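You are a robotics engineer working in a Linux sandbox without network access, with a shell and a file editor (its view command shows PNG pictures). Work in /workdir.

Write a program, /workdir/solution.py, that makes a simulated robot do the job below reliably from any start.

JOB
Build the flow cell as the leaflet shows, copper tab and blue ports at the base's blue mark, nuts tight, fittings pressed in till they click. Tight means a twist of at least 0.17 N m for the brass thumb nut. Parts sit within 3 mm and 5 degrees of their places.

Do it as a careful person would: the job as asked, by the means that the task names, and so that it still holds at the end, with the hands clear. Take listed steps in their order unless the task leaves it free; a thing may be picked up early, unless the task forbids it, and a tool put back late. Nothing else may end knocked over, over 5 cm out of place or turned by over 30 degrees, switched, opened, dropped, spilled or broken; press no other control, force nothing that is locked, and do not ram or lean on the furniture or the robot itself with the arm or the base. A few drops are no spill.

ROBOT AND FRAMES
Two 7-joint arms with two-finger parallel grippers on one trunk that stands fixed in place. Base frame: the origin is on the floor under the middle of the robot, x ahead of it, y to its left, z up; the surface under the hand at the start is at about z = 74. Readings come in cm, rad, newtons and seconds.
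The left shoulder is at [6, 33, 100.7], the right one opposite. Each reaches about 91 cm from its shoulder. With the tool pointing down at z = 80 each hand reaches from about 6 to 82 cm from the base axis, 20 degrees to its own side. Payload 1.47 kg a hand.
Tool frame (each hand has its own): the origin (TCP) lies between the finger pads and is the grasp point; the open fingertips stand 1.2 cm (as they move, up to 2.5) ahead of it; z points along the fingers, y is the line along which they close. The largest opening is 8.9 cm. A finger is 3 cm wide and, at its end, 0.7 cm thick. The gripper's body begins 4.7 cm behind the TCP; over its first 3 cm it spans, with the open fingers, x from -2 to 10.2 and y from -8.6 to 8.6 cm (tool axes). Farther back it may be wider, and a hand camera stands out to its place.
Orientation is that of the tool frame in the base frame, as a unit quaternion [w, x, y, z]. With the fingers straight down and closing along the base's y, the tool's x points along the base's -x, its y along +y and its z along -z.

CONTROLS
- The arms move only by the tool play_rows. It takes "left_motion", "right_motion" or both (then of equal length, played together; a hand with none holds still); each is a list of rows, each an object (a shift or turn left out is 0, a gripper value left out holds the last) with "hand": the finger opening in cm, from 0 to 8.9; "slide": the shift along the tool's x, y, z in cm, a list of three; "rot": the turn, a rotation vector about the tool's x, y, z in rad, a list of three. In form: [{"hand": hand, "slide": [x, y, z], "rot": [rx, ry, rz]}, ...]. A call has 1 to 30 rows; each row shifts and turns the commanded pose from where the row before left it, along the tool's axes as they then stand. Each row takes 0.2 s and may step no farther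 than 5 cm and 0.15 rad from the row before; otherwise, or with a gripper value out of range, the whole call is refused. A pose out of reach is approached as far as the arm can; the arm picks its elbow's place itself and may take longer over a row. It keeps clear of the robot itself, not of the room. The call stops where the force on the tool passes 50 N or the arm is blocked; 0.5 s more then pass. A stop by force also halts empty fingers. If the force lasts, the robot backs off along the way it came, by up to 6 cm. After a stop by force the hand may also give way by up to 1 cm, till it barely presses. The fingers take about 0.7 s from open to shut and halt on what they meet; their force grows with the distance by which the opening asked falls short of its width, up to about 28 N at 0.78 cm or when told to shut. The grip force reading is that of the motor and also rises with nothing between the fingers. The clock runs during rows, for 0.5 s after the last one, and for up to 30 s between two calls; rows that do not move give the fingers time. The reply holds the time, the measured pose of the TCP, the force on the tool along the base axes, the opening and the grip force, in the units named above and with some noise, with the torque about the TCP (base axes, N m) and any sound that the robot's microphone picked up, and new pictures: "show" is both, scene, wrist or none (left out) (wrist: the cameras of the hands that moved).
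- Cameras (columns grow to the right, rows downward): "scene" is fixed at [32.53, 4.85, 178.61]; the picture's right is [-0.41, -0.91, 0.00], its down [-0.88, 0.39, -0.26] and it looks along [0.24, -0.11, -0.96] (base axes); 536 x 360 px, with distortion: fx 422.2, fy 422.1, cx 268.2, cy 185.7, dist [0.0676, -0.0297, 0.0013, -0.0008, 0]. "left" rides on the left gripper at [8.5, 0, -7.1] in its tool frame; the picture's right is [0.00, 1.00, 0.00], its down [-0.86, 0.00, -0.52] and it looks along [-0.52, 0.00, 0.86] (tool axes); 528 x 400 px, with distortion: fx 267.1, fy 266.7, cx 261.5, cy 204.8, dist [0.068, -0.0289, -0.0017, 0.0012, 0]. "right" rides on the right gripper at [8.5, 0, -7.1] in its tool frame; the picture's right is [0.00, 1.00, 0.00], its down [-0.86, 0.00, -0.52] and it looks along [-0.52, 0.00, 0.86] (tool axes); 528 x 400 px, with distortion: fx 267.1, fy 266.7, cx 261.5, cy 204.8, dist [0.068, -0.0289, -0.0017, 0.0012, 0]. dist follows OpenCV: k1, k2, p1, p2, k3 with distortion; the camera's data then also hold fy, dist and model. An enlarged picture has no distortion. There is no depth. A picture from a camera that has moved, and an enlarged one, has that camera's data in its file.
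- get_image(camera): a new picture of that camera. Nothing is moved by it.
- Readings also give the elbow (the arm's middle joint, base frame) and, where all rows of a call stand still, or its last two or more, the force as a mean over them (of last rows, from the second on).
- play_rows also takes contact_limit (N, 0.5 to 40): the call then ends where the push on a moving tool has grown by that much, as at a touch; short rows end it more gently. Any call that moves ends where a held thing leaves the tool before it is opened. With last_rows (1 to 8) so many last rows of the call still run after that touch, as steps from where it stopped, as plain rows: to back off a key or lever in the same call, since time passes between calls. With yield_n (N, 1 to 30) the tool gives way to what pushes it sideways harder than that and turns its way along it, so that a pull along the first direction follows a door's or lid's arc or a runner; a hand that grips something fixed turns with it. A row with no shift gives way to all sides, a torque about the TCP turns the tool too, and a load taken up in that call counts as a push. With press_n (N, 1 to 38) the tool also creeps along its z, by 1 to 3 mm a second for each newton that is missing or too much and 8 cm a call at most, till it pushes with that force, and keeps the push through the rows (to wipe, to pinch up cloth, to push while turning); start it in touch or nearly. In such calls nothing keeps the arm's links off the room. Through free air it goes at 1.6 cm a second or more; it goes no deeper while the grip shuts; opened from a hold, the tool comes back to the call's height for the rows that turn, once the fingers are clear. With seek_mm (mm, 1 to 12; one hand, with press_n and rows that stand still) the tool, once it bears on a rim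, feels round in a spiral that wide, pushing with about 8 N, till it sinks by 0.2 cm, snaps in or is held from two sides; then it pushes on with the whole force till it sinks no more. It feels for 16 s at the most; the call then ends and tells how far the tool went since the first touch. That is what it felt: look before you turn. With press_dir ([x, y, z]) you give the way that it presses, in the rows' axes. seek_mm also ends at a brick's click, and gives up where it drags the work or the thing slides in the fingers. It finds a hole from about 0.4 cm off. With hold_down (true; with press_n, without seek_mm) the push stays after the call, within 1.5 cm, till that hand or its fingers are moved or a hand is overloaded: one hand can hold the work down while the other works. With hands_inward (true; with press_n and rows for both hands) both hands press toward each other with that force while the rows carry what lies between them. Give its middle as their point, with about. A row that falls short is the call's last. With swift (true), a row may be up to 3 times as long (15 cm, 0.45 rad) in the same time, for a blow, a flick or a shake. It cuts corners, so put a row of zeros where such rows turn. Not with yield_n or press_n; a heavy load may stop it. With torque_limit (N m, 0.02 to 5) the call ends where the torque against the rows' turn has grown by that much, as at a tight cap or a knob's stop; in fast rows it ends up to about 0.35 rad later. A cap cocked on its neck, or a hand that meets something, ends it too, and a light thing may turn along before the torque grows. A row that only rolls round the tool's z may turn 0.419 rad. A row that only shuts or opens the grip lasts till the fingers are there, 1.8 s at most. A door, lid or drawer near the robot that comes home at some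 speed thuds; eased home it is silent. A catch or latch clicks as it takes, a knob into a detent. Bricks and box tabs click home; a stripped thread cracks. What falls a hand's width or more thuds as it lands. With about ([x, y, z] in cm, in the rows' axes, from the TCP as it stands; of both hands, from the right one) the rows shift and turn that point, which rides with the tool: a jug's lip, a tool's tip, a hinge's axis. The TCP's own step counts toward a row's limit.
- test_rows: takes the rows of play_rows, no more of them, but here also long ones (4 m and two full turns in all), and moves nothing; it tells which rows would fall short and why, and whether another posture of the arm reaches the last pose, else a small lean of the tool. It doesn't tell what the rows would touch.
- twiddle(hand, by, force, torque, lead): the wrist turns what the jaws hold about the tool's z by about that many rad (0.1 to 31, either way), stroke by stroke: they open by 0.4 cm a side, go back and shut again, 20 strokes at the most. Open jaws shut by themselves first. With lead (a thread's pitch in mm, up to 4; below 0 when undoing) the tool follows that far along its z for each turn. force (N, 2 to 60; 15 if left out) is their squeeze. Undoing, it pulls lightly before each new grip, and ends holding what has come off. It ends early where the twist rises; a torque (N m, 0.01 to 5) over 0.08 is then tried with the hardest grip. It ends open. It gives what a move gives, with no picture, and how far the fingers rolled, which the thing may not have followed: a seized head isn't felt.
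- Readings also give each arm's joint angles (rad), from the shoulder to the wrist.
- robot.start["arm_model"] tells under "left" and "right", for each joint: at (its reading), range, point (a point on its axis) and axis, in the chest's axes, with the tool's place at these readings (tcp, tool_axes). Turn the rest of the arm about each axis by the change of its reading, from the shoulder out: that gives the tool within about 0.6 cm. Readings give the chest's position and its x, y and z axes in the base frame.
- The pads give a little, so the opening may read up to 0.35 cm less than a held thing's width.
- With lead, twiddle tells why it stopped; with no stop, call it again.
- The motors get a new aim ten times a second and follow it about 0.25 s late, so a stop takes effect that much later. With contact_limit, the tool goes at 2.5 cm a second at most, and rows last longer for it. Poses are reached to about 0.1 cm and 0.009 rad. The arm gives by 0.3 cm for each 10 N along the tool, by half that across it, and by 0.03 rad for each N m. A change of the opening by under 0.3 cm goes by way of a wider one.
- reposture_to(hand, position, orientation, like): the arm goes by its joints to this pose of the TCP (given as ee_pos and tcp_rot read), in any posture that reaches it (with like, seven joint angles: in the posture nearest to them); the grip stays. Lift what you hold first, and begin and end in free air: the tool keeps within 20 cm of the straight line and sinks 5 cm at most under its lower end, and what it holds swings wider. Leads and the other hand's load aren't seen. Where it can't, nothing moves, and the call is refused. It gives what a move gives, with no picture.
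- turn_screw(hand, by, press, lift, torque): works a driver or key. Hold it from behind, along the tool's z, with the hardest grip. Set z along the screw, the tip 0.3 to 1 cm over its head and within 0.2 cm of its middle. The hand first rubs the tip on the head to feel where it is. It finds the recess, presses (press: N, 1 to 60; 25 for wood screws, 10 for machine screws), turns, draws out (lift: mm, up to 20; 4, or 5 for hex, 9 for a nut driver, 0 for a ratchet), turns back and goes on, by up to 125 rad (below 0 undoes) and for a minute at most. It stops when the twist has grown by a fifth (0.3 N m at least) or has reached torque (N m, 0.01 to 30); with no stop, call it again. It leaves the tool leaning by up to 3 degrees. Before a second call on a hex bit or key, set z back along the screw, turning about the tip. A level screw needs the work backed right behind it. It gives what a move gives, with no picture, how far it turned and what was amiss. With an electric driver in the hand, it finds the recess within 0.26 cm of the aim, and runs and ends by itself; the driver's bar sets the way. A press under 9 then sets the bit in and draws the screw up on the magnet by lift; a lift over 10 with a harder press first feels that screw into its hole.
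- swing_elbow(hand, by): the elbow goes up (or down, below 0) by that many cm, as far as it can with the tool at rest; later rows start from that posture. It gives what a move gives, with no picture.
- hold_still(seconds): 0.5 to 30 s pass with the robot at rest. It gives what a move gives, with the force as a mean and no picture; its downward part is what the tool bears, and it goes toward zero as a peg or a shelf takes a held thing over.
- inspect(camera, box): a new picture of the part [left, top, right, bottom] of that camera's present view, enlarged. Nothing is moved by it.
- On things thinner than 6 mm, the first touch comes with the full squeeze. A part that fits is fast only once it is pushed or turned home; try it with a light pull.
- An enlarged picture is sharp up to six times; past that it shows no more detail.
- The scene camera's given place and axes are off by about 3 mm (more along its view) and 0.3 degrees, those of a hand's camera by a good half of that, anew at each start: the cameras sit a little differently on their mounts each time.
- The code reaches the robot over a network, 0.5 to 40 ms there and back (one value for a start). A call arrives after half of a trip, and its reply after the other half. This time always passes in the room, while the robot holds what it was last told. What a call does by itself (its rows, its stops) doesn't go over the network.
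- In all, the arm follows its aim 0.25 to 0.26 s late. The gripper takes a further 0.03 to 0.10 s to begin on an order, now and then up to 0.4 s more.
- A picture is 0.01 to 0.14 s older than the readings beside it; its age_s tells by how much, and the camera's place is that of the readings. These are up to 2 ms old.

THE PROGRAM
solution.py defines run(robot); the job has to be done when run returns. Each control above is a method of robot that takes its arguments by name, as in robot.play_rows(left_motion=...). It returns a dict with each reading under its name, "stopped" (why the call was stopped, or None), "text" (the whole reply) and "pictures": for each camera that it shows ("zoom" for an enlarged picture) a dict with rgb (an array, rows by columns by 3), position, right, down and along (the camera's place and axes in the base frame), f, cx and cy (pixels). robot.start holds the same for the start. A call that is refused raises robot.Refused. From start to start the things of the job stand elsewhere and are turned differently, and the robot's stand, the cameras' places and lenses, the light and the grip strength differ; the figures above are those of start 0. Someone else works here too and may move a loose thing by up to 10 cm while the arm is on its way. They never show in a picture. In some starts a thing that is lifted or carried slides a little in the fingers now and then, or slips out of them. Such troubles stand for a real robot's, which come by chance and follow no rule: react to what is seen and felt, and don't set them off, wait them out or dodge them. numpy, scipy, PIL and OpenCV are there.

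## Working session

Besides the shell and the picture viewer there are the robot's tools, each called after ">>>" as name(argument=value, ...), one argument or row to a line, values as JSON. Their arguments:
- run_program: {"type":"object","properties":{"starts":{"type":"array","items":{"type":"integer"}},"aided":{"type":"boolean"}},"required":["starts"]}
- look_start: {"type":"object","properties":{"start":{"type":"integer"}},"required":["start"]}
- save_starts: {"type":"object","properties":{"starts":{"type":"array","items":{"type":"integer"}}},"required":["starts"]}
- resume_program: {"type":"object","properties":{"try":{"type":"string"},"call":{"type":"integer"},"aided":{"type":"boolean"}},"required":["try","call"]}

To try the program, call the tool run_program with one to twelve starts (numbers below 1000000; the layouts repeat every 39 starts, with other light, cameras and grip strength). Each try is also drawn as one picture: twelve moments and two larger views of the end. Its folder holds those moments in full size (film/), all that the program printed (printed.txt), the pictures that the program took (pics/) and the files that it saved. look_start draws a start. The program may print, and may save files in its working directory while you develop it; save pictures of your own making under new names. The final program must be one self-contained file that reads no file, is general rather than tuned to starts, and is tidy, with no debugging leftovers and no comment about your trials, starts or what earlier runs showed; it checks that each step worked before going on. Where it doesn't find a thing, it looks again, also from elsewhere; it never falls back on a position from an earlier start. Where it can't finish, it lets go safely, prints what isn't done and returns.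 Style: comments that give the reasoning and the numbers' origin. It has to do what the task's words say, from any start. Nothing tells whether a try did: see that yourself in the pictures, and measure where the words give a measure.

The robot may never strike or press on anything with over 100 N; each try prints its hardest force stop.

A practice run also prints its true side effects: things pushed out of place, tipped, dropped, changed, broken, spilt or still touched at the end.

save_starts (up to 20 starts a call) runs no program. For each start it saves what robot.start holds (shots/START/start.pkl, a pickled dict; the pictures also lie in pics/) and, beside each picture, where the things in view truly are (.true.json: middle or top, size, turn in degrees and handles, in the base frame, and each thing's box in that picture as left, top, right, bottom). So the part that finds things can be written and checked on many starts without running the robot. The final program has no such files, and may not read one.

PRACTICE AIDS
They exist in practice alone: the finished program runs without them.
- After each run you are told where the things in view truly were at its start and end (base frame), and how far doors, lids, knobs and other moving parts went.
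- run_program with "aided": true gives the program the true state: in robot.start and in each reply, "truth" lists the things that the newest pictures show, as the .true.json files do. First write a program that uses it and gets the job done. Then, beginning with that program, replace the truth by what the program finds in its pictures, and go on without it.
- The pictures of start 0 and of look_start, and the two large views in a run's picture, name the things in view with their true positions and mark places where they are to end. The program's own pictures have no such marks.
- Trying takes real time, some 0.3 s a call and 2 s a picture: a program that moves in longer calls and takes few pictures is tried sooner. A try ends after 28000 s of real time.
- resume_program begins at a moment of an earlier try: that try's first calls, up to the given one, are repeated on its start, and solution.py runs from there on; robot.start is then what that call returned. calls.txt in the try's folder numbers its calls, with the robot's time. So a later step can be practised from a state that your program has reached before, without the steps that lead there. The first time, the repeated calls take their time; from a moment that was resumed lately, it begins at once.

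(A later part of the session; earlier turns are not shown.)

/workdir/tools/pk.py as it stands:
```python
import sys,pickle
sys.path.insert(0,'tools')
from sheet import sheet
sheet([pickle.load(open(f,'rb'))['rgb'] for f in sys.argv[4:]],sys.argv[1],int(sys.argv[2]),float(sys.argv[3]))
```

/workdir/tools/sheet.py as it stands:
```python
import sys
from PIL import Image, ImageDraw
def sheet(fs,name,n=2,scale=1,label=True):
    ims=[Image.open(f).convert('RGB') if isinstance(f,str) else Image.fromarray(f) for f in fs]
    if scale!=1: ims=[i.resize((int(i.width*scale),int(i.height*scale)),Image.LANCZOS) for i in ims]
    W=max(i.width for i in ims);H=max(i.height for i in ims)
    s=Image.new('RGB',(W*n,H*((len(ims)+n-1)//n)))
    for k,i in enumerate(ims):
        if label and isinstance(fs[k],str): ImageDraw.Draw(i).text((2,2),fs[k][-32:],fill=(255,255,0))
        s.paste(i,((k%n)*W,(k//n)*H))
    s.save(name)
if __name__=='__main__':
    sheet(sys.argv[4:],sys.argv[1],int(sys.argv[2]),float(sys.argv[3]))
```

```bash
cd /workdir; R=$(ls -d runs/*|tail -1); echo $R; grep -v "^ik\|^jump\|^STOP" $R/printed.txt | cut -c1-260 | grep -v "74.0, 75.6"; python tools/pk.py pics/a.png 3 0.8 $R/{end,nut_over,nut0,nut1,nut2,nut4}.pkl
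```

```text
runs/010_start0
go right [ 58.7 -11.9  86. ] err [ 0.11 -0.04 -0.09] [-0.001  0.006 -0.005] q [0.344, 0.436, 0.042, 1.782, -0.023, 0.918, 0.129] F [0.2, 0.3, 0.0] T [0.01, 0.02, 0.01] w 6.94 0.1 t 172.6
go right [ 58.7 -11.9  84.5] err [ 0.15 -0.03 -0.05] [-0.001  0.006 -0.005] q [0.344, 0.459, 0.042, 1.794, -0.024, 0.883, 0.129] F [-1.2, 1.0, -0.9] T [0.0, 0.01, -0.05] w 6.94 0.1 t 173.7
grip right [ 58.7 -11.9  84.5] err [ 0.14 -0.04 -0.04] [-0.001  0.006 -0.003] q [0.344, 0.459, 0.042, 1.794, -0.024, 0.883, 0.129] F [0.2, -0.3, 0.0] T [-0.01, -0.01, 0.02] w 5.4 25.3 t 174.8
go right [ 58.7 -11.9  85.4] err [ 0.1  -0.05 -0.02] [ 0.001  0.006 -0.005] q [0.344, 0.443, 0.042, 1.789, -0.024, 0.904, 0.129] F [-0.6, -0.7, -2.7] T [-0.02, -0.01, 0.04] w 5.4 25.1 t 175.7
go right [ 58.43 -12.02  85.4 ] err [ 0.09 -0.06 -0.02] [-0.001  0.004 -0.005] q [0.342, 0.435, 0.042, 1.803, -0.023, 0.899, 0.129] F [0.6, -0.7, -1.9] T [0.02, 0.02, -0.02] w 5.4 25.2 t 176.5
   | stopped in row 5 (right hand): the force on the tool changed by as much as was asked; the commanded pose now lies on the row's line, as far along as the tool got
go right [ 58.43 -12.02  82.1 ] err [0.07 0.   2.23] [-0.007  0.005 -0.003] q [0.347, 0.45, 0.04, 1.81, -0.031, 0.878, 0.138] F [0.0, -0.3, -3.3] T [0.0, -0.04, 0.01] w 5.4 24.9 t 177.8
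grip right [ 58.5  -12.02  84.33] err [ 0.03 -0.02  0.02] [-0.     0.002  0.   ] q [0.347, 0.45, 0.04, 1.812, -0.031, 0.874, 0.138] F [0.7, -1.0, -0.5] T [0.0, 0.02, 0.02] w 6.45 0.1 t 178.8
go right [ 58.43 -12.02  92.  ] err [ 0.02 -0.07 -0.05] [0.002 0.002 0.   ] q [0.342, 0.351, 0.045, 1.726, -0.026, 1.059, 0.133] F [0.7, 0.1, -0.8] T [0.0, -0.01, -0.01] w 6.45 0.1 t 179.7
   T cell end plate [58.4, -12.0, 80.0] 15.0 0 [79.3, 80.7]
   T cell base [58.4, -12.0, 78.2] 15.0 0 [74.0, 82.3]
go right [ 53.5 -22.2  79. ] err [ 0.16  0.   -0.18] [-0.004 -0.002 -0.   ] q [0.22, 0.342, 0.005, 2.168, -0.01, 0.63, -0.817] F [0.2, -0.2, 0.5] T [-0.02, 0.02, 0.04] w 3.95 0.1 t 182.6
go right [ 53.5  -22.2   76.85] err [ 0.13  0.   -0.16] [-0.004 -0.002 -0.002] q [0.218, 0.389, 0.005, 2.175, -0.012, 0.576, -0.815] F [-0.1, -0.1, 0.3] T [0.0, -0.01, 0.01] w 3.95 0.1 t 184.2
grip right [ 53.5  -22.2   76.85] err [ 0.13  0.   -0.17] [-0.004 -0.002 -0.002] q [0.218, 0.391, 0.005, 2.175, -0.012, 0.576, -0.815] F [-0.5, 0.1, -0.2] T [-0.01, 0.0, 0.0] w 2.43 22.1 t 185.8
go right [ 53.5 -22.2  88. ] err [-0.12 -0.15 -0.42] [ 0.     0.    -0.002] q [0.206, 0.164, 0.016, 2.117, -0.003, 0.86, -0.826] F [0.0, -0.8, 0.0] T [-0.03, 0.03, -0.01] w 2.43 21.8 t 187.1
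go right [ 54.76 -16.11  88.  ] err [-0.023  0.068 -0.39 ] [ 0.     0.    -0.002] q [0.278, 0.257, 0.061, 1.993, -0.021, 0.894, -0.698] F [0.4, -1.3, -0.7] T [0.02, -0.02, -0.01] w 2.43 21.5 t 188.0
go right [ 54.76 -16.11  85.8 ] err [ 0.107  0.068 -0.31 ] [-0.001  0.002 -0.002] q [0.276, 0.291, 0.061, 2.012, -0.023, 0.838, -0.698] F [-0.4, 0.0, -0.7] T [0.02, -0.02, -0.02] w 2.43 22.2 t 188.7
   | stopped in row 7 (right hand): the force on the tool changed by as much as was asked; the commanded pose now lies on the row's line, as far along as the tool got
go right [ 54.76 -16.11  83.  ] err [0.017 0.048 1.29 ] [ 0.     0.    -0.002] q [0.276, 0.311, 0.061, 2.023, -0.026, 0.81, -0.696] F [-0.2, 0.7, 0.5] T [0.02, -0.02, 0.0] w 2.43 22.0 t 190.6
   T brass thumb nut [54.8, -16.1, 82.4] 71.0 0 [81.6, 83.2]
   | fingers rolled: 19.722
   | strokes: 7
tw right [ 54.78 -16.06  84.29] err [-0.04 -0.04 -0.28] [-0.019 -0.008 -2.388] q [0.707, 0.328, -0.393, 2.044, 0.173, 0.785, 3.06] F [0.4, -0.8, 0.1] T [-0.01, -0.02, 0.02] w 3.74 0.1 t 252.2
real 55.16756749153137
   T brass thumb nut [54.7, -16.1, 82.1] 31.0 0 [81.3, 82.9]
   | fingers rolled: 17.645
   | strokes: 8
   | stopped: the twist at the wrist rose to the torque asked for
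tw right [ 54.78 -16.06  84.29] err [-0.11 -0.03 -0.58] [0.004 0.013 2.197] q [0.407, 0.311, -0.075, 2.046, 0.031, 0.777, 1.461] F [0.2, 0.9, 0.5] T [-0.02, -0.02, 0.04] w 3.64 0.1 t 328.5
real 66.94797205924988
   T brass thumb nut [54.7, -16.1, 81.8] 70.0 0 [81.0, 82.6]
   | fingers rolled: 0.035
   | strokes: 2
   | stopped: the twist at the wrist rose to the torque asked for
tw right [ 54.78 -16.06  84.29] err [-0.13 -0.02 -0.59] [0.002 0.007 2.236] q [0.412, 0.314, -0.08, 2.04, 0.033, 0.784, 1.496] F [-0.2, 0.3, 0.5] T [0.0, 0.03, -0.03] w 3.73 0.0 t 339.7
real 10.414474725723267
   T brass thumb nut [54.7, -16.1, 81.8] 70.0 0 [81.0, 82.6]
   | fingers rolled: 0.0
   | strokes: 2
   | stopped: the twist at the wrist rose to the torque asked for
tw right [ 54.78 -16.06  84.29] err [-0.12 -0.03 -0.61] [-0.     0.006  2.257] q [0.414, 0.316, -0.084, 2.039, 0.033, 0.787, 1.518] F [-1.0, -0.1, -0.3] T [-0.04, -0.02, 0.01] w 3.66 0.1 t 351.4
real 10.649693012237549
   T brass thumb nut [54.7, -16.1, 81.8] 70.0 0 [81.0, 82.6]
   | fingers rolled: 0.384
   | strokes: 2
   | stopped: the twist at the wrist rose to the torque asked for
tw right [ 54.78 -16.06  84.29] err [-0.11 -0.08 -0.63] [-0.003  0.005  2.777] q [0.483, 0.319, -0.157, 2.035, 0.065, 0.791, 2.018] F [-0.5, -0.4, 0.0] T [0.01, 0.02, -0.02] w 3.72 0.0 t 364.4
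real 10.595046281814575
   T brass thumb nut [54.7, -16.1, 81.8] 70.0 0 [81.0, 82.6]
```

View /workdir/pics/a.png

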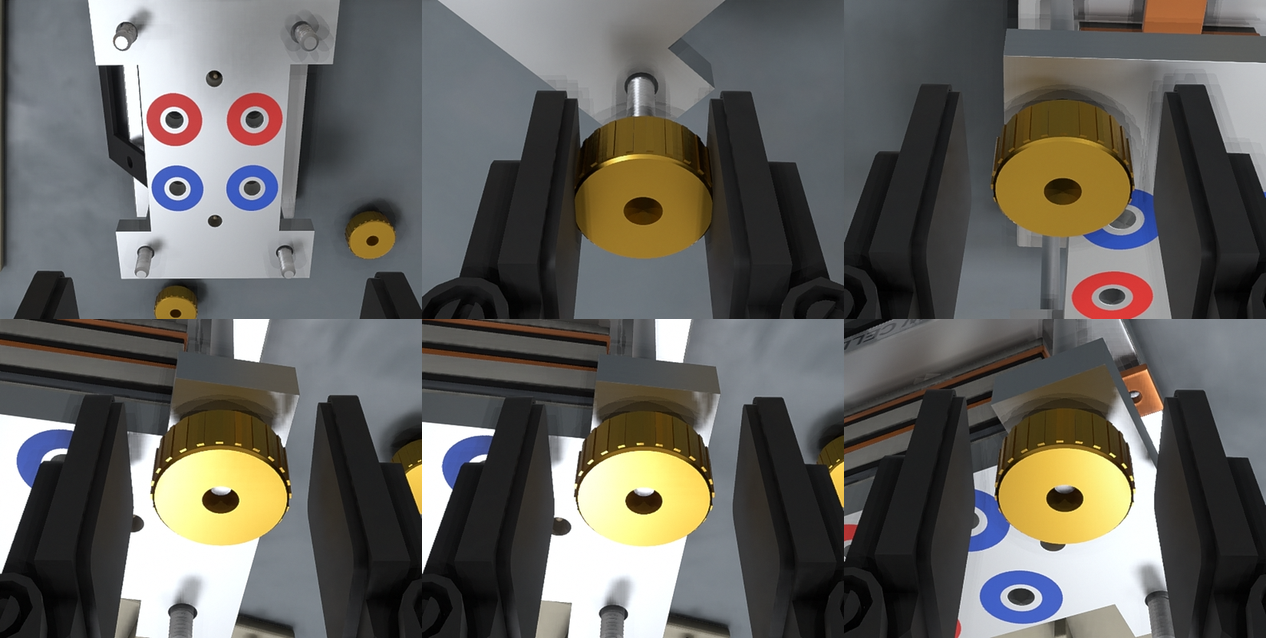

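```bash
cd /workdir; ls; ls dev tools runs; cat dev/lib0.py
```

```text
dev
pics
runs
shots
solution.py
start0
tools
dev:
e1.py
e2.py
e3.py
e4.py
e5.py
e6.py
lib0.py

runs:
002_start1
003_start0
004_start0
005_start0
006_start0
007_start0
008_start0
008_start1
008_start2
009_start0
010_start0

tools:
geo.py
pk.py
sheet.py
import numpy as np, cv2, pickle, time
from scipy.spatial.transform import Rotation as Rot
np.set_printoptions(precision=3,suppress=True,linewidth=160)
def qmat(q):
    return Rot.from_quat([q[1],q[2],q[3],q[0]]).as_matrix()
def matq(R):
    x,y,z,w=Rot.from_matrix(R).as_quat(); return [float(w),float(x),float(y),float(z)]
def rv2m(v): return cv2.Rodrigues(np.asarray(v,float))[0]
def m2rv(R): return Rot.from_matrix(R).as_rotvec()
def Rz(a): return rv2m([0,0,a])
DOWN=np.diag([-1.,1,-1])
def down(yaw=0,pitch=0):
    return Rz(yaw)@DOWN@rv2m([0,pitch,0])
CAM_PITCH=np.arctan2(0.5168,0.8561)
class Kin:
    def __init__(s,start,h):
        m=start['arm_model'][h]
        C=np.array(start['chest axes']).T; o=np.array(start['chest position'])
        s.q0=np.array(m['at']); s.lim=np.array(m['range'])
        s.pt=np.array(m['point'])@C.T+o; s.ax=np.array(m['axis'])@C.T
        s.ax/=np.linalg.norm(s.ax,axis=1)[:,None]
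        s.p0=C@m['tcp']+o; s.R0=C@np.array(m['tool_axes']).T
        s.side=1 if h=='left' else -1
    def fk(s,q):
        R=np.eye(3);t=np.zeros(3);P=[];A=[]
        for i in range(7):
            P.append(R@s.pt[i]+t);A.append(R@s.ax[i])
            Ri=rv2m(s.ax[i]*(q[i]-s.q0[i])); t=t+R@(s.pt[i]-Ri@s.pt[i]); R=R@Ri
        return R@s.p0+t,R@s.R0,np.array(P),np.array(A)
    def ik(s,p,R,q3=0.0):
        d=p-s.pt[0]; az=np.arctan2(d[1],d[0])
        q=np.array([-s.side*az,0.4,q3,1.5,0,1.2,0.])
        p1,R1,P,A=s.fk(q)
        e=R1.T@R; q[6]=np.arctan2(e[1,0]-e[0,1],e[0,0]+e[1,1])*np.sign(A[6]@R1[:,2])
        free=[0,1,3,4,5,6]
        for it in range(40):
            p1,R1,P,A=s.fk(q)
            e=np.r_[p-p1,30*m2rv(R@R1.T)]
            if np.linalg.norm(e)<0.01: break
            J=np.r_[np.cross(A,p1-P).T,30*A.T][:,free]
            dq=J.T@np.linalg.solve(J@J.T+2*np.eye(6),e)
            q[free]+=dq*min(1,0.4/np.abs(dq).max()); q[3]=max(q[3],0.42)
        q[6]=(q[6]+np.pi)%(2*np.pi)-np.pi
        return q,np.linalg.norm(e)
class Bot:
    def __init__(s,robot):
        s.r=robot; s.last=dict(robot.start); s.n=0; s.log=[]
        s.cmd={h:s.pose(h) for h in('left','right')}
        if 'arm_model' in robot.start: s.kin={h:Kin(robot.start,h) for h in('left','right')}
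    def take(s,r):
        s.last.update({k:v for k,v in r.items() if k!='pictures'}); return r
    def pose(s,h):
        return np.array(s.last[h+'_ee_pos'],float),qmat(s.last[h+'_tcp_rot'])
    def rows(s,p0,R0,p1,R1,step=4.0,turn=0.14,hand=None):
        rv=Rot.from_matrix(R0.T@R1).as_rotvec()
        n=max(1,int(np.ceil(np.linalg.norm(p1-p0)/step)),int(np.ceil(np.linalg.norm(rv)/turn)))
        out=[];R=R0
        for i in range(n):
            row={'slide':[float(v) for v in R.T@(p1-p0)/n],'rot':[float(v) for v in rv/n]}
            if hand is not None: row['hand']=hand
            out.append(row); R=R@Rot.from_rotvec(rv/n).as_matrix()
        return out
    def play(s,h,rows,**k):
        for i in range(0,len(rows),30):
            r=s.take(s.r.play_rows(**{h+'_motion':rows[i:i+30]},**k))
            if r['stopped']: print('STOP',r['stopped']); break
        s.extra(r)
        return r
    def extra(s,r):
        for l in r['text'].split('\n'):
            if not l.startswith(('t:','left_','right_','chest')) and 'allow a turn' not in l: print('   |',l)
    def say(s,tag,h,p=None,R=None):
        p1,R1=s.pose(h)
        if p is None: p,R=s.cmd[h]
        print(tag,h,np.round(p,2),'err',np.round(p1-p,3),np.round(m2rv(R.T@R1),4),'q',s.last[h+'_joint angles'],'F',s.last[h+'_wrist_force'],'T',s.last[h+'_ft_torque'],'w',s.last[h+'_width'],s.last[h+'_grip_force'],'t',s.last['t'])
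    def go(s,h,p,R=None,step=4.0,turn=0.14,hand=None,**k):
        p0,R0=s.cmd[h]; p=np.array(p,float)
        if R is None: R=R0
        r=s.play(h,s.rows(p0,R0,p,R,step,turn,hand),**k)
        s.cmd[h]=(p,R) if not r['stopped'] and 'out of reach' not in r['text'] else s.pose(h)
        s.say('go',h,p,R)
        return r
    def jump(s,h,p,R,q3=0.0):
        p=np.array(p,float)
        q,e=s.kin[h].ik(p,R,q3); print('ik',q,round(e,2))
        r=s.take(s.r.reposture_to(hand=h,position=[float(v) for v in p],orientation=matq(R),like=[float(v) for v in np.clip(q,s.kin[h].lim[:,0],s.kin[h].lim[:,1])]))
        s.extra(r); s.cmd[h]=(p,R); s.say('jump',h); return r
    def grip(s,h,w,n=1):
        r=s.play(h,[{'hand':w}]*n); s.say('grip',h); return r
    def pic(s,h,name=None):
        r=s.r.get_image(camera=h); p=r['pictures'][h]; s.save(p,name,h); s.truth=r.get('truth'); return p
    def zoom(s,h,box,name=None):
        r=s.r.inspect(camera=h,box=[int(b) for b in box]); p=r['pictures']['zoom']; s.save(p,name,h); return p
    def save(s,p,name,h):
        if name:
            d=dict(p)
            if h!='scene': d['tcp']=s.pose(h); d['width']=s.last[h+'_width']
            pickle.dump(d,open(name+'.pkl','wb'))
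    def cam(s,h):
        p,R=s.pose(h)
        return dict(position=p+R@[8.5,0,-7.1],right=R[:,1],down=R@[-0.8561,0,-0.5168],along=R@[-0.5168,0,0.8561],f=267.1,cx=261.5,cy=204.8,dist=[0.068,-0.0289,-0.0017,0.0012,0])
    def zoom_at(s,h,X,half,name=None):
        pic=s.cam(h)
        u=project(pic,X); d=(np.asarray(X)-pic['position'])@pic['along']
        w=max(44,pic['f']*half/d); hh=w*400/528
        return s.zoom(h,[max(0,u[0]-w),max(0,u[1]-hh),min(528,u[0]+w),min(400,u[1]+hh)],name)
def project(p,X):
    d=np.asarray(X,float)-p['position']
    x=d@p['right']/(d@p['along']); y=d@p['down']/(d@p['along'])
    if 'dist' in p:
        k1,k2,p1,p2,k3=p['dist']; r2=x*x+y*y; g=1+k1*r2+k2*r2*r2+k3*r2**3
        x,y=x*g+2*p1*x*y+p2*(r2+2*x*x),y*g+p1*(r2+2*y*y)+2*p2*x*y
    return np.stack([p['cx']+p['f']*x,p['cy']+p.get('fy',p['f'])*y],-1)
def look_pose(X,dist,yaw,pitch):
    """tool pose whose camera looks at X"""
    R=down(yaw,pitch)
    along=R@np.array([-0.5168,0,0.8561])
    cam=np.asarray(X,float)-dist*along
    return cam-R@np.array([8.5,0,-7.1]),R
def fine(b,h,p,R):
    r=b.take(b.r.reposture_to(hand=h,position=[float(v) for v in p],orientation=matq(R),like=b.last[h+'_joint angles']))
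    b.extra(r); b.cmd[h]=(np.array(p,float),R); b.say('fine',h)
def tipz(w): return float(np.interp(w,[0,1.2,2.5,5,7,8.9],[2.45,2.5,2.5,2.25,1.85,1.2]))
def truth(b,name):
    for t in b.truth['things'] if isinstance(b.truth,dict) else b.truth:
        if name in t['name']: print('   T',t['name'],t['centre'],t['yaw'],t['tilt'],t['foot_top_z'])
```

```bash
cd /workdir; cat dev/e4.py; echo ------; cat dev/e6.py; ls runs/010_start0 runs/010_start0/film runs/009_start0; cat tools/geo.py
```

```text
def run(robot):
    b=Bot(robot); t0=time.time(); D=np.radians
    B=np.array([58.36,-12.06]); by=D(15)
    park={'left':[30,35,105],'right':[35,-33,105]}
    def move(h,xy,z,yaw,th,w,zs,yaw2,name,below=0.35,to=B,H=88):
        zt=z-below+tipz(w)
        b.jump(h,[*xy,H],down(yaw)); b.go(h,[*xy,zt+2],hand=w+1.4)
        b.go(h,[*xy,zt],step=0.5,yield_n=5,contact_limit=8); b.grip(h,w-0.8)
        b.go(h,[*xy,zt+1.5],step=0.75); b.go(h,[*xy,H])
        b.jump(h,[*to,H],down(yaw2)); off=tipz(w)-below
        b.go(h,[*to,(82.8 if name=='end' else 81.2)+off],yield_n=5)
        zz=zs+off+max(0,below)+0.05
        r=b.go(h,[*to,zz],step=0.5,contact_limit=10,yield_n=2)
        b.grip(h,w+1.0); b.go(h,[*to,H]); b.zoom_at(h,[*to,zs],7,name+'_done'); print('real',name,time.time()-t0)
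    b.jump('left',park['left'],down(D(90)))
    move('right',[48.04,16.85],75.5,D(183),0.3,5,75.95,D(195),'cu')
    move('right',[48.5,8.9],75.5,D(183),0.3,5,76.25,D(195),'g1')
    move('right',[49.4,-41.2],74.0,D(-83),1,3,76.25,D(195),'felt',below=-0.35)
    move('right',[49.0,0.9],75.5,D(183),0.8,5,76.55,D(195),'f1',below=0)
    move('right',[59.4,1.5],75.5,D(183),0.3,5,77.35,D(195),'g2')
    move('right',[58.9,9.5],75.5,D(183),0.3,5,77.65,D(195),'mem')
    b.jump('right',park['right'],down(D(-90)))
    move('left',[58.4,17.5],75.5,D(3),0.3,5,77.95,D(15),'g3')
    move('left',[69.7,2.1],75.5,D(3),0.8,5,78.25,D(15),'f2',below=0,H=86)
    move('left',[69.3,10.1],75.5,D(3),0.3,5,79.05,D(15),'g4')
    move('left',[68.8,18.14],75.5,D(3),0.3,5,79.35,D(15),'an')
    b.jump('left',park['left'],down(D(90)))
    move('right',[37.87,-22.175],74.0,D(92.4+180),1.4,5.4,79.65,D(195),'end',below=-0.3)
    b.pic('scene'); truth(b,'')
------
def run(robot):
    b=Bot(robot); t0=time.time(); D=np.radians; h='right'
    st=pickle.load(open('/workdir/shots/0/start.pkl','rb')); b.kin={k:Kin(st,k) for k in('left','right')}
    B=np.array([58.43,-12.02]); M=Rz(D(15))[:2,:2]
    R=down(D(195)); b.cmd[h]=(np.array([58.36,-12.06,88]),R)
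    b.go(h,[58.7,-11.9,86],hand=7); b.go(h,[58.7,-11.9,84.5],yield_n=10,step=0.5); b.grip(h,4.5)
    b.go(h,[58.7,-11.9,85.4],yield_n=10,step=0.5); b.go(h,[*B,85.4],yield_n=10,step=0.5)
    b.go(h,[*B,82.1],yield_n=10,step=0.5,contact_limit=10); b.grip(h,6.5); b.go(h,[*B,92]); b.zoom_at(h,[*B,81],8,'end')
    b.pic('scene'); truth(b,'plate'); truth(b,'base')
    nut=np.array([53.5,-22.2]); rod=B+M@[-4.6,-3.0]; yaw=D(-120)
    b.jump(h,[*nut,88],down(yaw)); b.go(h,[*nut,79],hand=4); b.go(h,[*nut,74.35+2.5],yield_n=10,step=0.5,contact_limit=8); b.grip(h,1.7)
    b.go(h,[*nut,88]); b.go(h,[*rod,88]); b.go(h,[*rod,85.8],yield_n=10); b.zoom_at(h,[*rod,83],4,'nut_over')
    b.go(h,[*rod,83],yield_n=10,step=0.25,contact_limit=5); b.pic(h); truth(b,'nut')
    for i in range(5):
        t=time.time()
        r=b.take(robot.twiddle(hand=h,by=31,lead=1.0,torque=0.22)); b.extra(r); b.say('tw',h); print('real',time.time()-t)
        b.pic(h); truth(b,'nut'); b.zoom_at(h,[*rod,82],4,f'nut{i}')
runs/009_start0:
an_done.pkl
calls.txt
cu_done.pkl
end_done.pkl
f1_done.pkl
f2_done.pkl
felt_done.pkl
film
film.png
g1_done.pkl
g2_done.pkl
g3_done.pkl
g4_done.pkl
mem_done.pkl
pics
printed.txt
solution.py

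runs/010_start0:
calls.txt
end.pkl
film
film.png
nut0.pkl
nut1.pkl
nut2.pkl
nut3.pkl
nut4.pkl
nut_over.pkl
pics
printed.txt
solution.py

runs/010_start0/film:
00_0s.png
01_18s.png
02_36s.png
03_54s.png
04_72s.png
05_90s.png
06_107s.png
07_127s.png
08_150s.png
09_172s.png
10_252s.png
11_364s.png
exec(open('/workdir/dev/lib0.py').read())
import sys; sys.path.insert(0,'/workdir/tools')
from sheet import sheet
from scipy.optimize import least_squares
def fix(p,x):
    A=np.stack([p['right'],p['down'],p['along']],1); A2=A@rv2m(x[3:6])
    return dict(p,position=p['position']+A@x[:3],right=A2[:,0],down=A2[:,1],along=A2[:,2])
CAL0=np.array([-0.107,0.084,-0.099,-0.375e-3,-0.923e-3,0.353e-3])
def load(f,cal=CAL0): return fix(pickle.load(open(f,'rb')),cal)
def ray(p,u):
    d=p['along']+p['right']*(u[0]-p['cx'])/p['f']+p['down']*(u[1]-p['cy'])/p['f']; return d/np.linalg.norm(d)
def onz(p,u,z):
    d=ray(p,u); return p['position']+d*(z-p['position'][2])/d[2]
def tri(obs):
    A=np.zeros((3,3));b=np.zeros(3)
    for p,u in obs:
        d=ray(p,u);M=np.eye(3)-np.outer(d,d);A+=M;b+=M@p['position']
    X=np.linalg.solve(A,b); return X,max(np.linalg.norm(project(p,X)-u) for p,u in obs)
def plane(p,o,ex,ey,w,h,res,grid=True):
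    gx=np.arange(-w,w,res);gy=np.arange(h,-h,-res)
    P=np.asarray(o)+gx[None,:,None]*np.asarray(ex)+gy[:,None,None]*np.asarray(ey)
    u=project(p,P).astype(np.float32)
    im=cv2.remap(p['rgb'],u[...,0],u[...,1],cv2.INTER_CUBIC)
    if grid:
        for x in range(-int(w),int(w)+1):
            for y in range(-int(h),int(h)+1):
                cv2.circle(im,(int(round((x+w)/res)),int(round((h-y)/res))),2 if x==0 or y==0 else 1,(0,255,0),-1)
    return im
```

```bash
cd /workdir; cat runs/010_start0/printed.txt | cut -c1-260 | head -80; cat runs/010_start0/calls.txt | sed -n 75,150p | cut -c1-150
```

```text
go right [ 58.7 -11.9  86. ] err [ 0.11 -0.04 -0.09] [-0.001  0.006 -0.005] q [0.344, 0.436, 0.042, 1.782, -0.023, 0.918, 0.129] F [0.2, 0.3, 0.0] T [0.01, 0.02, 0.01] w 6.94 0.1 t 172.6
go right [ 58.7 -11.9  84.5] err [ 0.15 -0.03 -0.05] [-0.001  0.006 -0.005] q [0.344, 0.459, 0.042, 1.794, -0.024, 0.883, 0.129] F [-1.2, 1.0, -0.9] T [0.0, 0.01, -0.05] w 6.94 0.1 t 173.7
grip right [ 58.7 -11.9  84.5] err [ 0.14 -0.04 -0.04] [-0.001  0.006 -0.003] q [0.344, 0.459, 0.042, 1.794, -0.024, 0.883, 0.129] F [0.2, -0.3, 0.0] T [-0.01, -0.01, 0.02] w 5.4 25.3 t 174.8
go right [ 58.7 -11.9  85.4] err [ 0.1  -0.05 -0.02] [ 0.001  0.006 -0.005] q [0.344, 0.443, 0.042, 1.789, -0.024, 0.904, 0.129] F [-0.6, -0.7, -2.7] T [-0.02, -0.01, 0.04] w 5.4 25.1 t 175.7
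go right [ 58.43 -12.02  85.4 ] err [ 0.09 -0.06 -0.02] [-0.001  0.004 -0.005] q [0.342, 0.435, 0.042, 1.803, -0.023, 0.899, 0.129] F [0.6, -0.7, -1.9] T [0.02, 0.02, -0.02] w 5.4 25.2 t 176.5
STOP stopped in row 5 (right hand): the force on the tool changed by as much as was asked; the commanded pose now lies on the row's line, as far along as the tool got
   | stopped in row 5 (right hand): the force on the tool changed by as much as was asked; the commanded pose now lies on the row's line, as far along as the tool got
go right [ 58.43 -12.02  82.1 ] err [0.07 0.   2.23] [-0.007  0.005 -0.003] q [0.347, 0.45, 0.04, 1.81, -0.031, 0.878, 0.138] F [0.0, -0.3, -3.3] T [0.0, -0.04, 0.01] w 5.4 24.9 t 177.8
grip right [ 58.5  -12.02  84.33] err [ 0.03 -0.02  0.02] [-0.     0.002  0.   ] q [0.347, 0.45, 0.04, 1.812, -0.031, 0.874, 0.138] F [0.7, -1.0, -0.5] T [0.0, 0.02, 0.02] w 6.45 0.1 t 178.8
go right [ 58.43 -12.02  92.  ] err [ 0.02 -0.07 -0.05] [0.002 0.002 0.   ] q [0.342, 0.351, 0.045, 1.726, -0.026, 1.059, 0.133] F [0.7, 0.1, -0.8] T [0.0, -0.01, -0.01] w 6.45 0.1 t 179.7
   T cell end plate [58.4, -12.0, 80.0] 15.0 0 [79.3, 80.7]
   T cell base [58.4, -12.0, 78.2] 15.0 0 [74.0, 82.3]
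ik [ 0.223  0.161  0.     2.108  0.     0.872 -0.823] 0.0
jump right [ 53.5 -22.2  88. ] err [-0.03 -0.06  0.05] [-0.005 -0.003 -0.002] q [0.145, 0.159, 0.084, 2.11, -0.023, 0.871, -0.808] F [0.5, 0.8, 0.4] T [0.04, -0.02, 0.01] w 6.45 0.0 t 181.5
go right [ 53.5 -22.2  79. ] err [ 0.16  0.   -0.18] [-0.004 -0.002 -0.   ] q [0.22, 0.342, 0.005, 2.168, -0.01, 0.63, -0.817] F [0.2, -0.2, 0.5] T [-0.02, 0.02, 0.04] w 3.95 0.1 t 182.6
go right [ 53.5  -22.2   76.85] err [ 0.13  0.   -0.16] [-0.004 -0.002 -0.002] q [0.218, 0.389, 0.005, 2.175, -0.012, 0.576, -0.815] F [-0.1, -0.1, 0.3] T [0.0, -0.01, 0.01] w 3.95 0.1 t 184.2
grip right [ 53.5  -22.2   76.85] err [ 0.13  0.   -0.17] [-0.004 -0.002 -0.002] q [0.218, 0.391, 0.005, 2.175, -0.012, 0.576, -0.815] F [-0.5, 0.1, -0.2] T [-0.01, 0.0, 0.0] w 2.43 22.1 t 185.8
go right [ 53.5 -22.2  88. ] err [-0.12 -0.15 -0.42] [ 0.     0.    -0.002] q [0.206, 0.164, 0.016, 2.117, -0.003, 0.86, -0.826] F [0.0, -0.8, 0.0] T [-0.03, 0.03, -0.01] w 2.43 21.8 t 187.1
go right [ 54.76 -16.11  88.  ] err [-0.023  0.068 -0.39 ] [ 0.     0.    -0.002] q [0.278, 0.257, 0.061, 1.993, -0.021, 0.894, -0.698] F [0.4, -1.3, -0.7] T [0.02, -0.02, -0.01] w 2.43 21.5 t 188.0
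go right [ 54.76 -16.11  85.8 ] err [ 0.107  0.068 -0.31 ] [-0.001  0.002 -0.002] q [0.276, 0.291, 0.061, 2.012, -0.023, 0.838, -0.698] F [-0.4, 0.0, -0.7] T [0.02, -0.02, -0.02] w 2.43 22.2 t 188.7
STOP stopped in row 7 (right hand): the force on the tool changed by as much as was asked; the commanded pose now lies on the row's line, as far along as the tool got
   | stopped in row 7 (right hand): the force on the tool changed by as much as was asked; the commanded pose now lies on the row's line, as far along as the tool got
go right [ 54.76 -16.11  83.  ] err [0.017 0.048 1.29 ] [ 0.     0.    -0.002] q [0.276, 0.311, 0.061, 2.023, -0.026, 0.81, -0.696] F [-0.2, 0.7, 0.5] T [0.02, -0.02, 0.0] w 2.43 22.0 t 190.6
   T brass thumb nut [45.7, -13.1, 74.8] 9.0 0 [74.0, 75.6]
   T brass thumb nut [54.8, -16.1, 82.4] 71.0 0 [81.6, 83.2]
   T brass thumb nut [64.1, -25.1, 74.8] 36.0 0 [74.0, 75.6]
   T brass thumb nut [55.8, -39.1, 74.8] 66.0 0 [74.0, 75.6]
   | fingers rolled: 19.722
   | strokes: 7
tw right [ 54.78 -16.06  84.29] err [-0.04 -0.04 -0.28] [-0.019 -0.008 -2.388] q [0.707, 0.328, -0.393, 2.044, 0.173, 0.785, 3.06] F [0.4, -0.8, 0.1] T [-0.01, -0.02, 0.02] w 3.74 0.1 t 252.2
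real 55.16756749153137
   T brass thumb nut [45.7, -13.1, 74.8] 9.0 0 [74.0, 75.6]
   T brass thumb nut [54.7, -16.1, 82.1] 31.0 0 [81.3, 82.9]
   T brass thumb nut [64.1, -25.1, 74.8] 36.0 0 [74.0, 75.6]
   T brass thumb nut [55.8, -39.1, 74.8] 66.0 0 [74.0, 75.6]
   | fingers rolled: 17.645
   | strokes: 8
   | stopped: the twist at the wrist rose to the torque asked for
tw right [ 54.78 -16.06  84.29] err [-0.11 -0.03 -0.58] [0.004 0.013 2.197] q [0.407, 0.311, -0.075, 2.046, 0.031, 0.777, 1.461] F [0.2, 0.9, 0.5] T [-0.02, -0.02, 0.04] w 3.64 0.1 t 328.5
real 66.94797205924988
   T brass thumb nut [45.7, -13.1, 74.8] 9.0 0 [74.0, 75.6]
   T brass thumb nut [54.7, -16.1, 81.8] 70.0 0 [81.0, 82.6]
   T brass thumb nut [64.1, -25.1, 74.8] 36.0 0 [74.0, 75.6]
   T brass thumb nut [55.8, -39.1, 74.8] 66.0 0 [74.0, 75.6]
   | fingers rolled: 0.035
   | strokes: 2
   | stopped: the twist at the wrist rose to the torque asked for
tw right [ 54.78 -16.06  84.29] err [-0.13 -0.02 -0.59] [0.002 0.007 2.236] q [0.412, 0.314, -0.08, 2.04, 0.033, 0.784, 1.496] F [-0.2, 0.3, 0.5] T [0.0, 0.03, -0.03] w 3.73 0.0 t 339.7
real 10.414474725723267
   T brass thumb nut [45.7, -13.1, 74.8] 9.0 0 [74.0, 75.6]
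   T brass thumb nut [54.7, -16.1, 81.8] 70.0 0 [81.0, 82.6]
   T brass thumb nut [64.1, -25.1, 74.8] 36.0 0 [74.0, 75.6]
   T brass thumb nut [55.8, -39.1, 74.8] 66.0 0 [74.0, 75.6]
   | fingers rolled: 0.0
   | strokes: 2
   | stopped: the twist at the wrist rose to the torque asked for
tw right [ 54.78 -16.06  84.29] err [-0.12 -0.03 -0.61] [-0.     0.006  2.257] q [0.414, 0.316, -0.084, 2.039, 0.033, 0.787, 1.518] F [-1.0, -0.1, -0.3] T [-0.04, -0.02, 0.01] w 3.66 0.1 t 351.4
real 10.649693012237549
   T brass thumb nut [45.7, -13.1, 74.8] 9.0 0 [74.0, 75.6]
   T brass thumb nut [54.7, -16.1, 81.8] 70.0 0 [81.0, 82.6]
   T brass thumb nut [64.1, -25.1, 74.8] 36.0 0 [74.0, 75.6]
   T brass thumb nut [55.8, -39.1, 74.8] 66.0 0 [74.0, 75.6]
   | fingers rolled: 0.384
   | strokes: 2
   | stopped: the twist at the wrist rose to the torque asked for
tw right [ 54.78 -16.06  84.29] err [-0.11 -0.08 -0.63] [-0.003  0.005  2.777] q [0.483, 0.319, -0.157, 2.035, 0.065, 0.791, 2.018] F [-0.5, -0.4, 0.0] T [0.01, 0.02, -0.02] w 3.72 0.0 t 364.4
real 10.595046281814575
   T brass thumb nut [45.7, -13.1, 74.8] 9.0 0 [74.0, 75.6]
   T brass thumb nut [54.7, -16.1, 81.8] 70.0 0 [81.0, 82.6]
   T brass thumb nut [64.1, -25.1, 74.8] 36.0 0 [74.0, 75.6]
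   T brass thumb nut [55.8, -39.1, 74.8] 66.0 0 [74.0, 75.6]
75 103.7 s reposture_to
76 104.8 s play_rows
77 106.2 s play_rows
78 107.1 s play_rows
79 108.0 s play_rows
80 109.1 s play_rows
81 111.7 s reposture_to
82 112.6 s play_rows
83 113.9 s play_rows
84 115.6 s play_rows
85 116.5 s play_rows
86 116.5 s inspect
87 117.9 s reposture_to
88 119.0 s play_rows
89 120.3 s play_rows
90 122.0 s play_rows
91 122.9 s play_rows
92 123.8 s play_rows
93 125.0 s reposture_to
94 125.8 s play_rows
95 127.2 s play_rows
96 128.1 s play_rows
97 129.0 s play_rows
98 129.0 s inspect
99 131.2 s reposture_to
100 133.0 s play_rows
101 134.3 s play_rows
102 135.3 s play_rows
103 136.2 s play_rows
104 137.3 s play_rows
105 138.7 s reposture_to
106 139.6 s play_rows
107 140.9 s play_rows
108 141.8 s play_rows
109 142.8 s play_rows
110 142.8 s inspect
111 144.3 s reposture_to
112 145.6 s play_rows
113 146.9 s play_rows
114 147.8 s play_rows
115 148.7 s play_rows
116 149.8 s play_rows
117 151.5 s reposture_to
118 152.4 s play_rows
119 153.5 s play_rows
120 154.5 s play_rows
121 155.4 s play_rows
122 155.4 s inspect
123 158.1 s reposture_to
124 159.5 s reposture_to
125 160.6 s play_rows
126 161.9 s play_rows
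127 163.5 s play_rows
128 164.5 s play_rows
129 165.6 s play_rows
130 167.9 s reposture_to
131 168.6 s play_rows
132 170.0 s play_rows
133 170.9 s play_rows
134 171.8 s play_rows
135 171.8 s inspect
136 171.8 s get_image
137 172.6 s play_rows
138 173.7 s play_rows
139 174.8 s play_rows
140 175.7 s play_rows
141 176.5 s play_rows
142 177.8 s play_rows
143 178.8 s play_rows
144 179.7 s play_rows
145 179.7 s inspect
146 179.7 s get_image
147 181.5 s reposture_to
148 182.6 s play_rows
149 184.2 s play_rows
150 185.8 s play_rows
```

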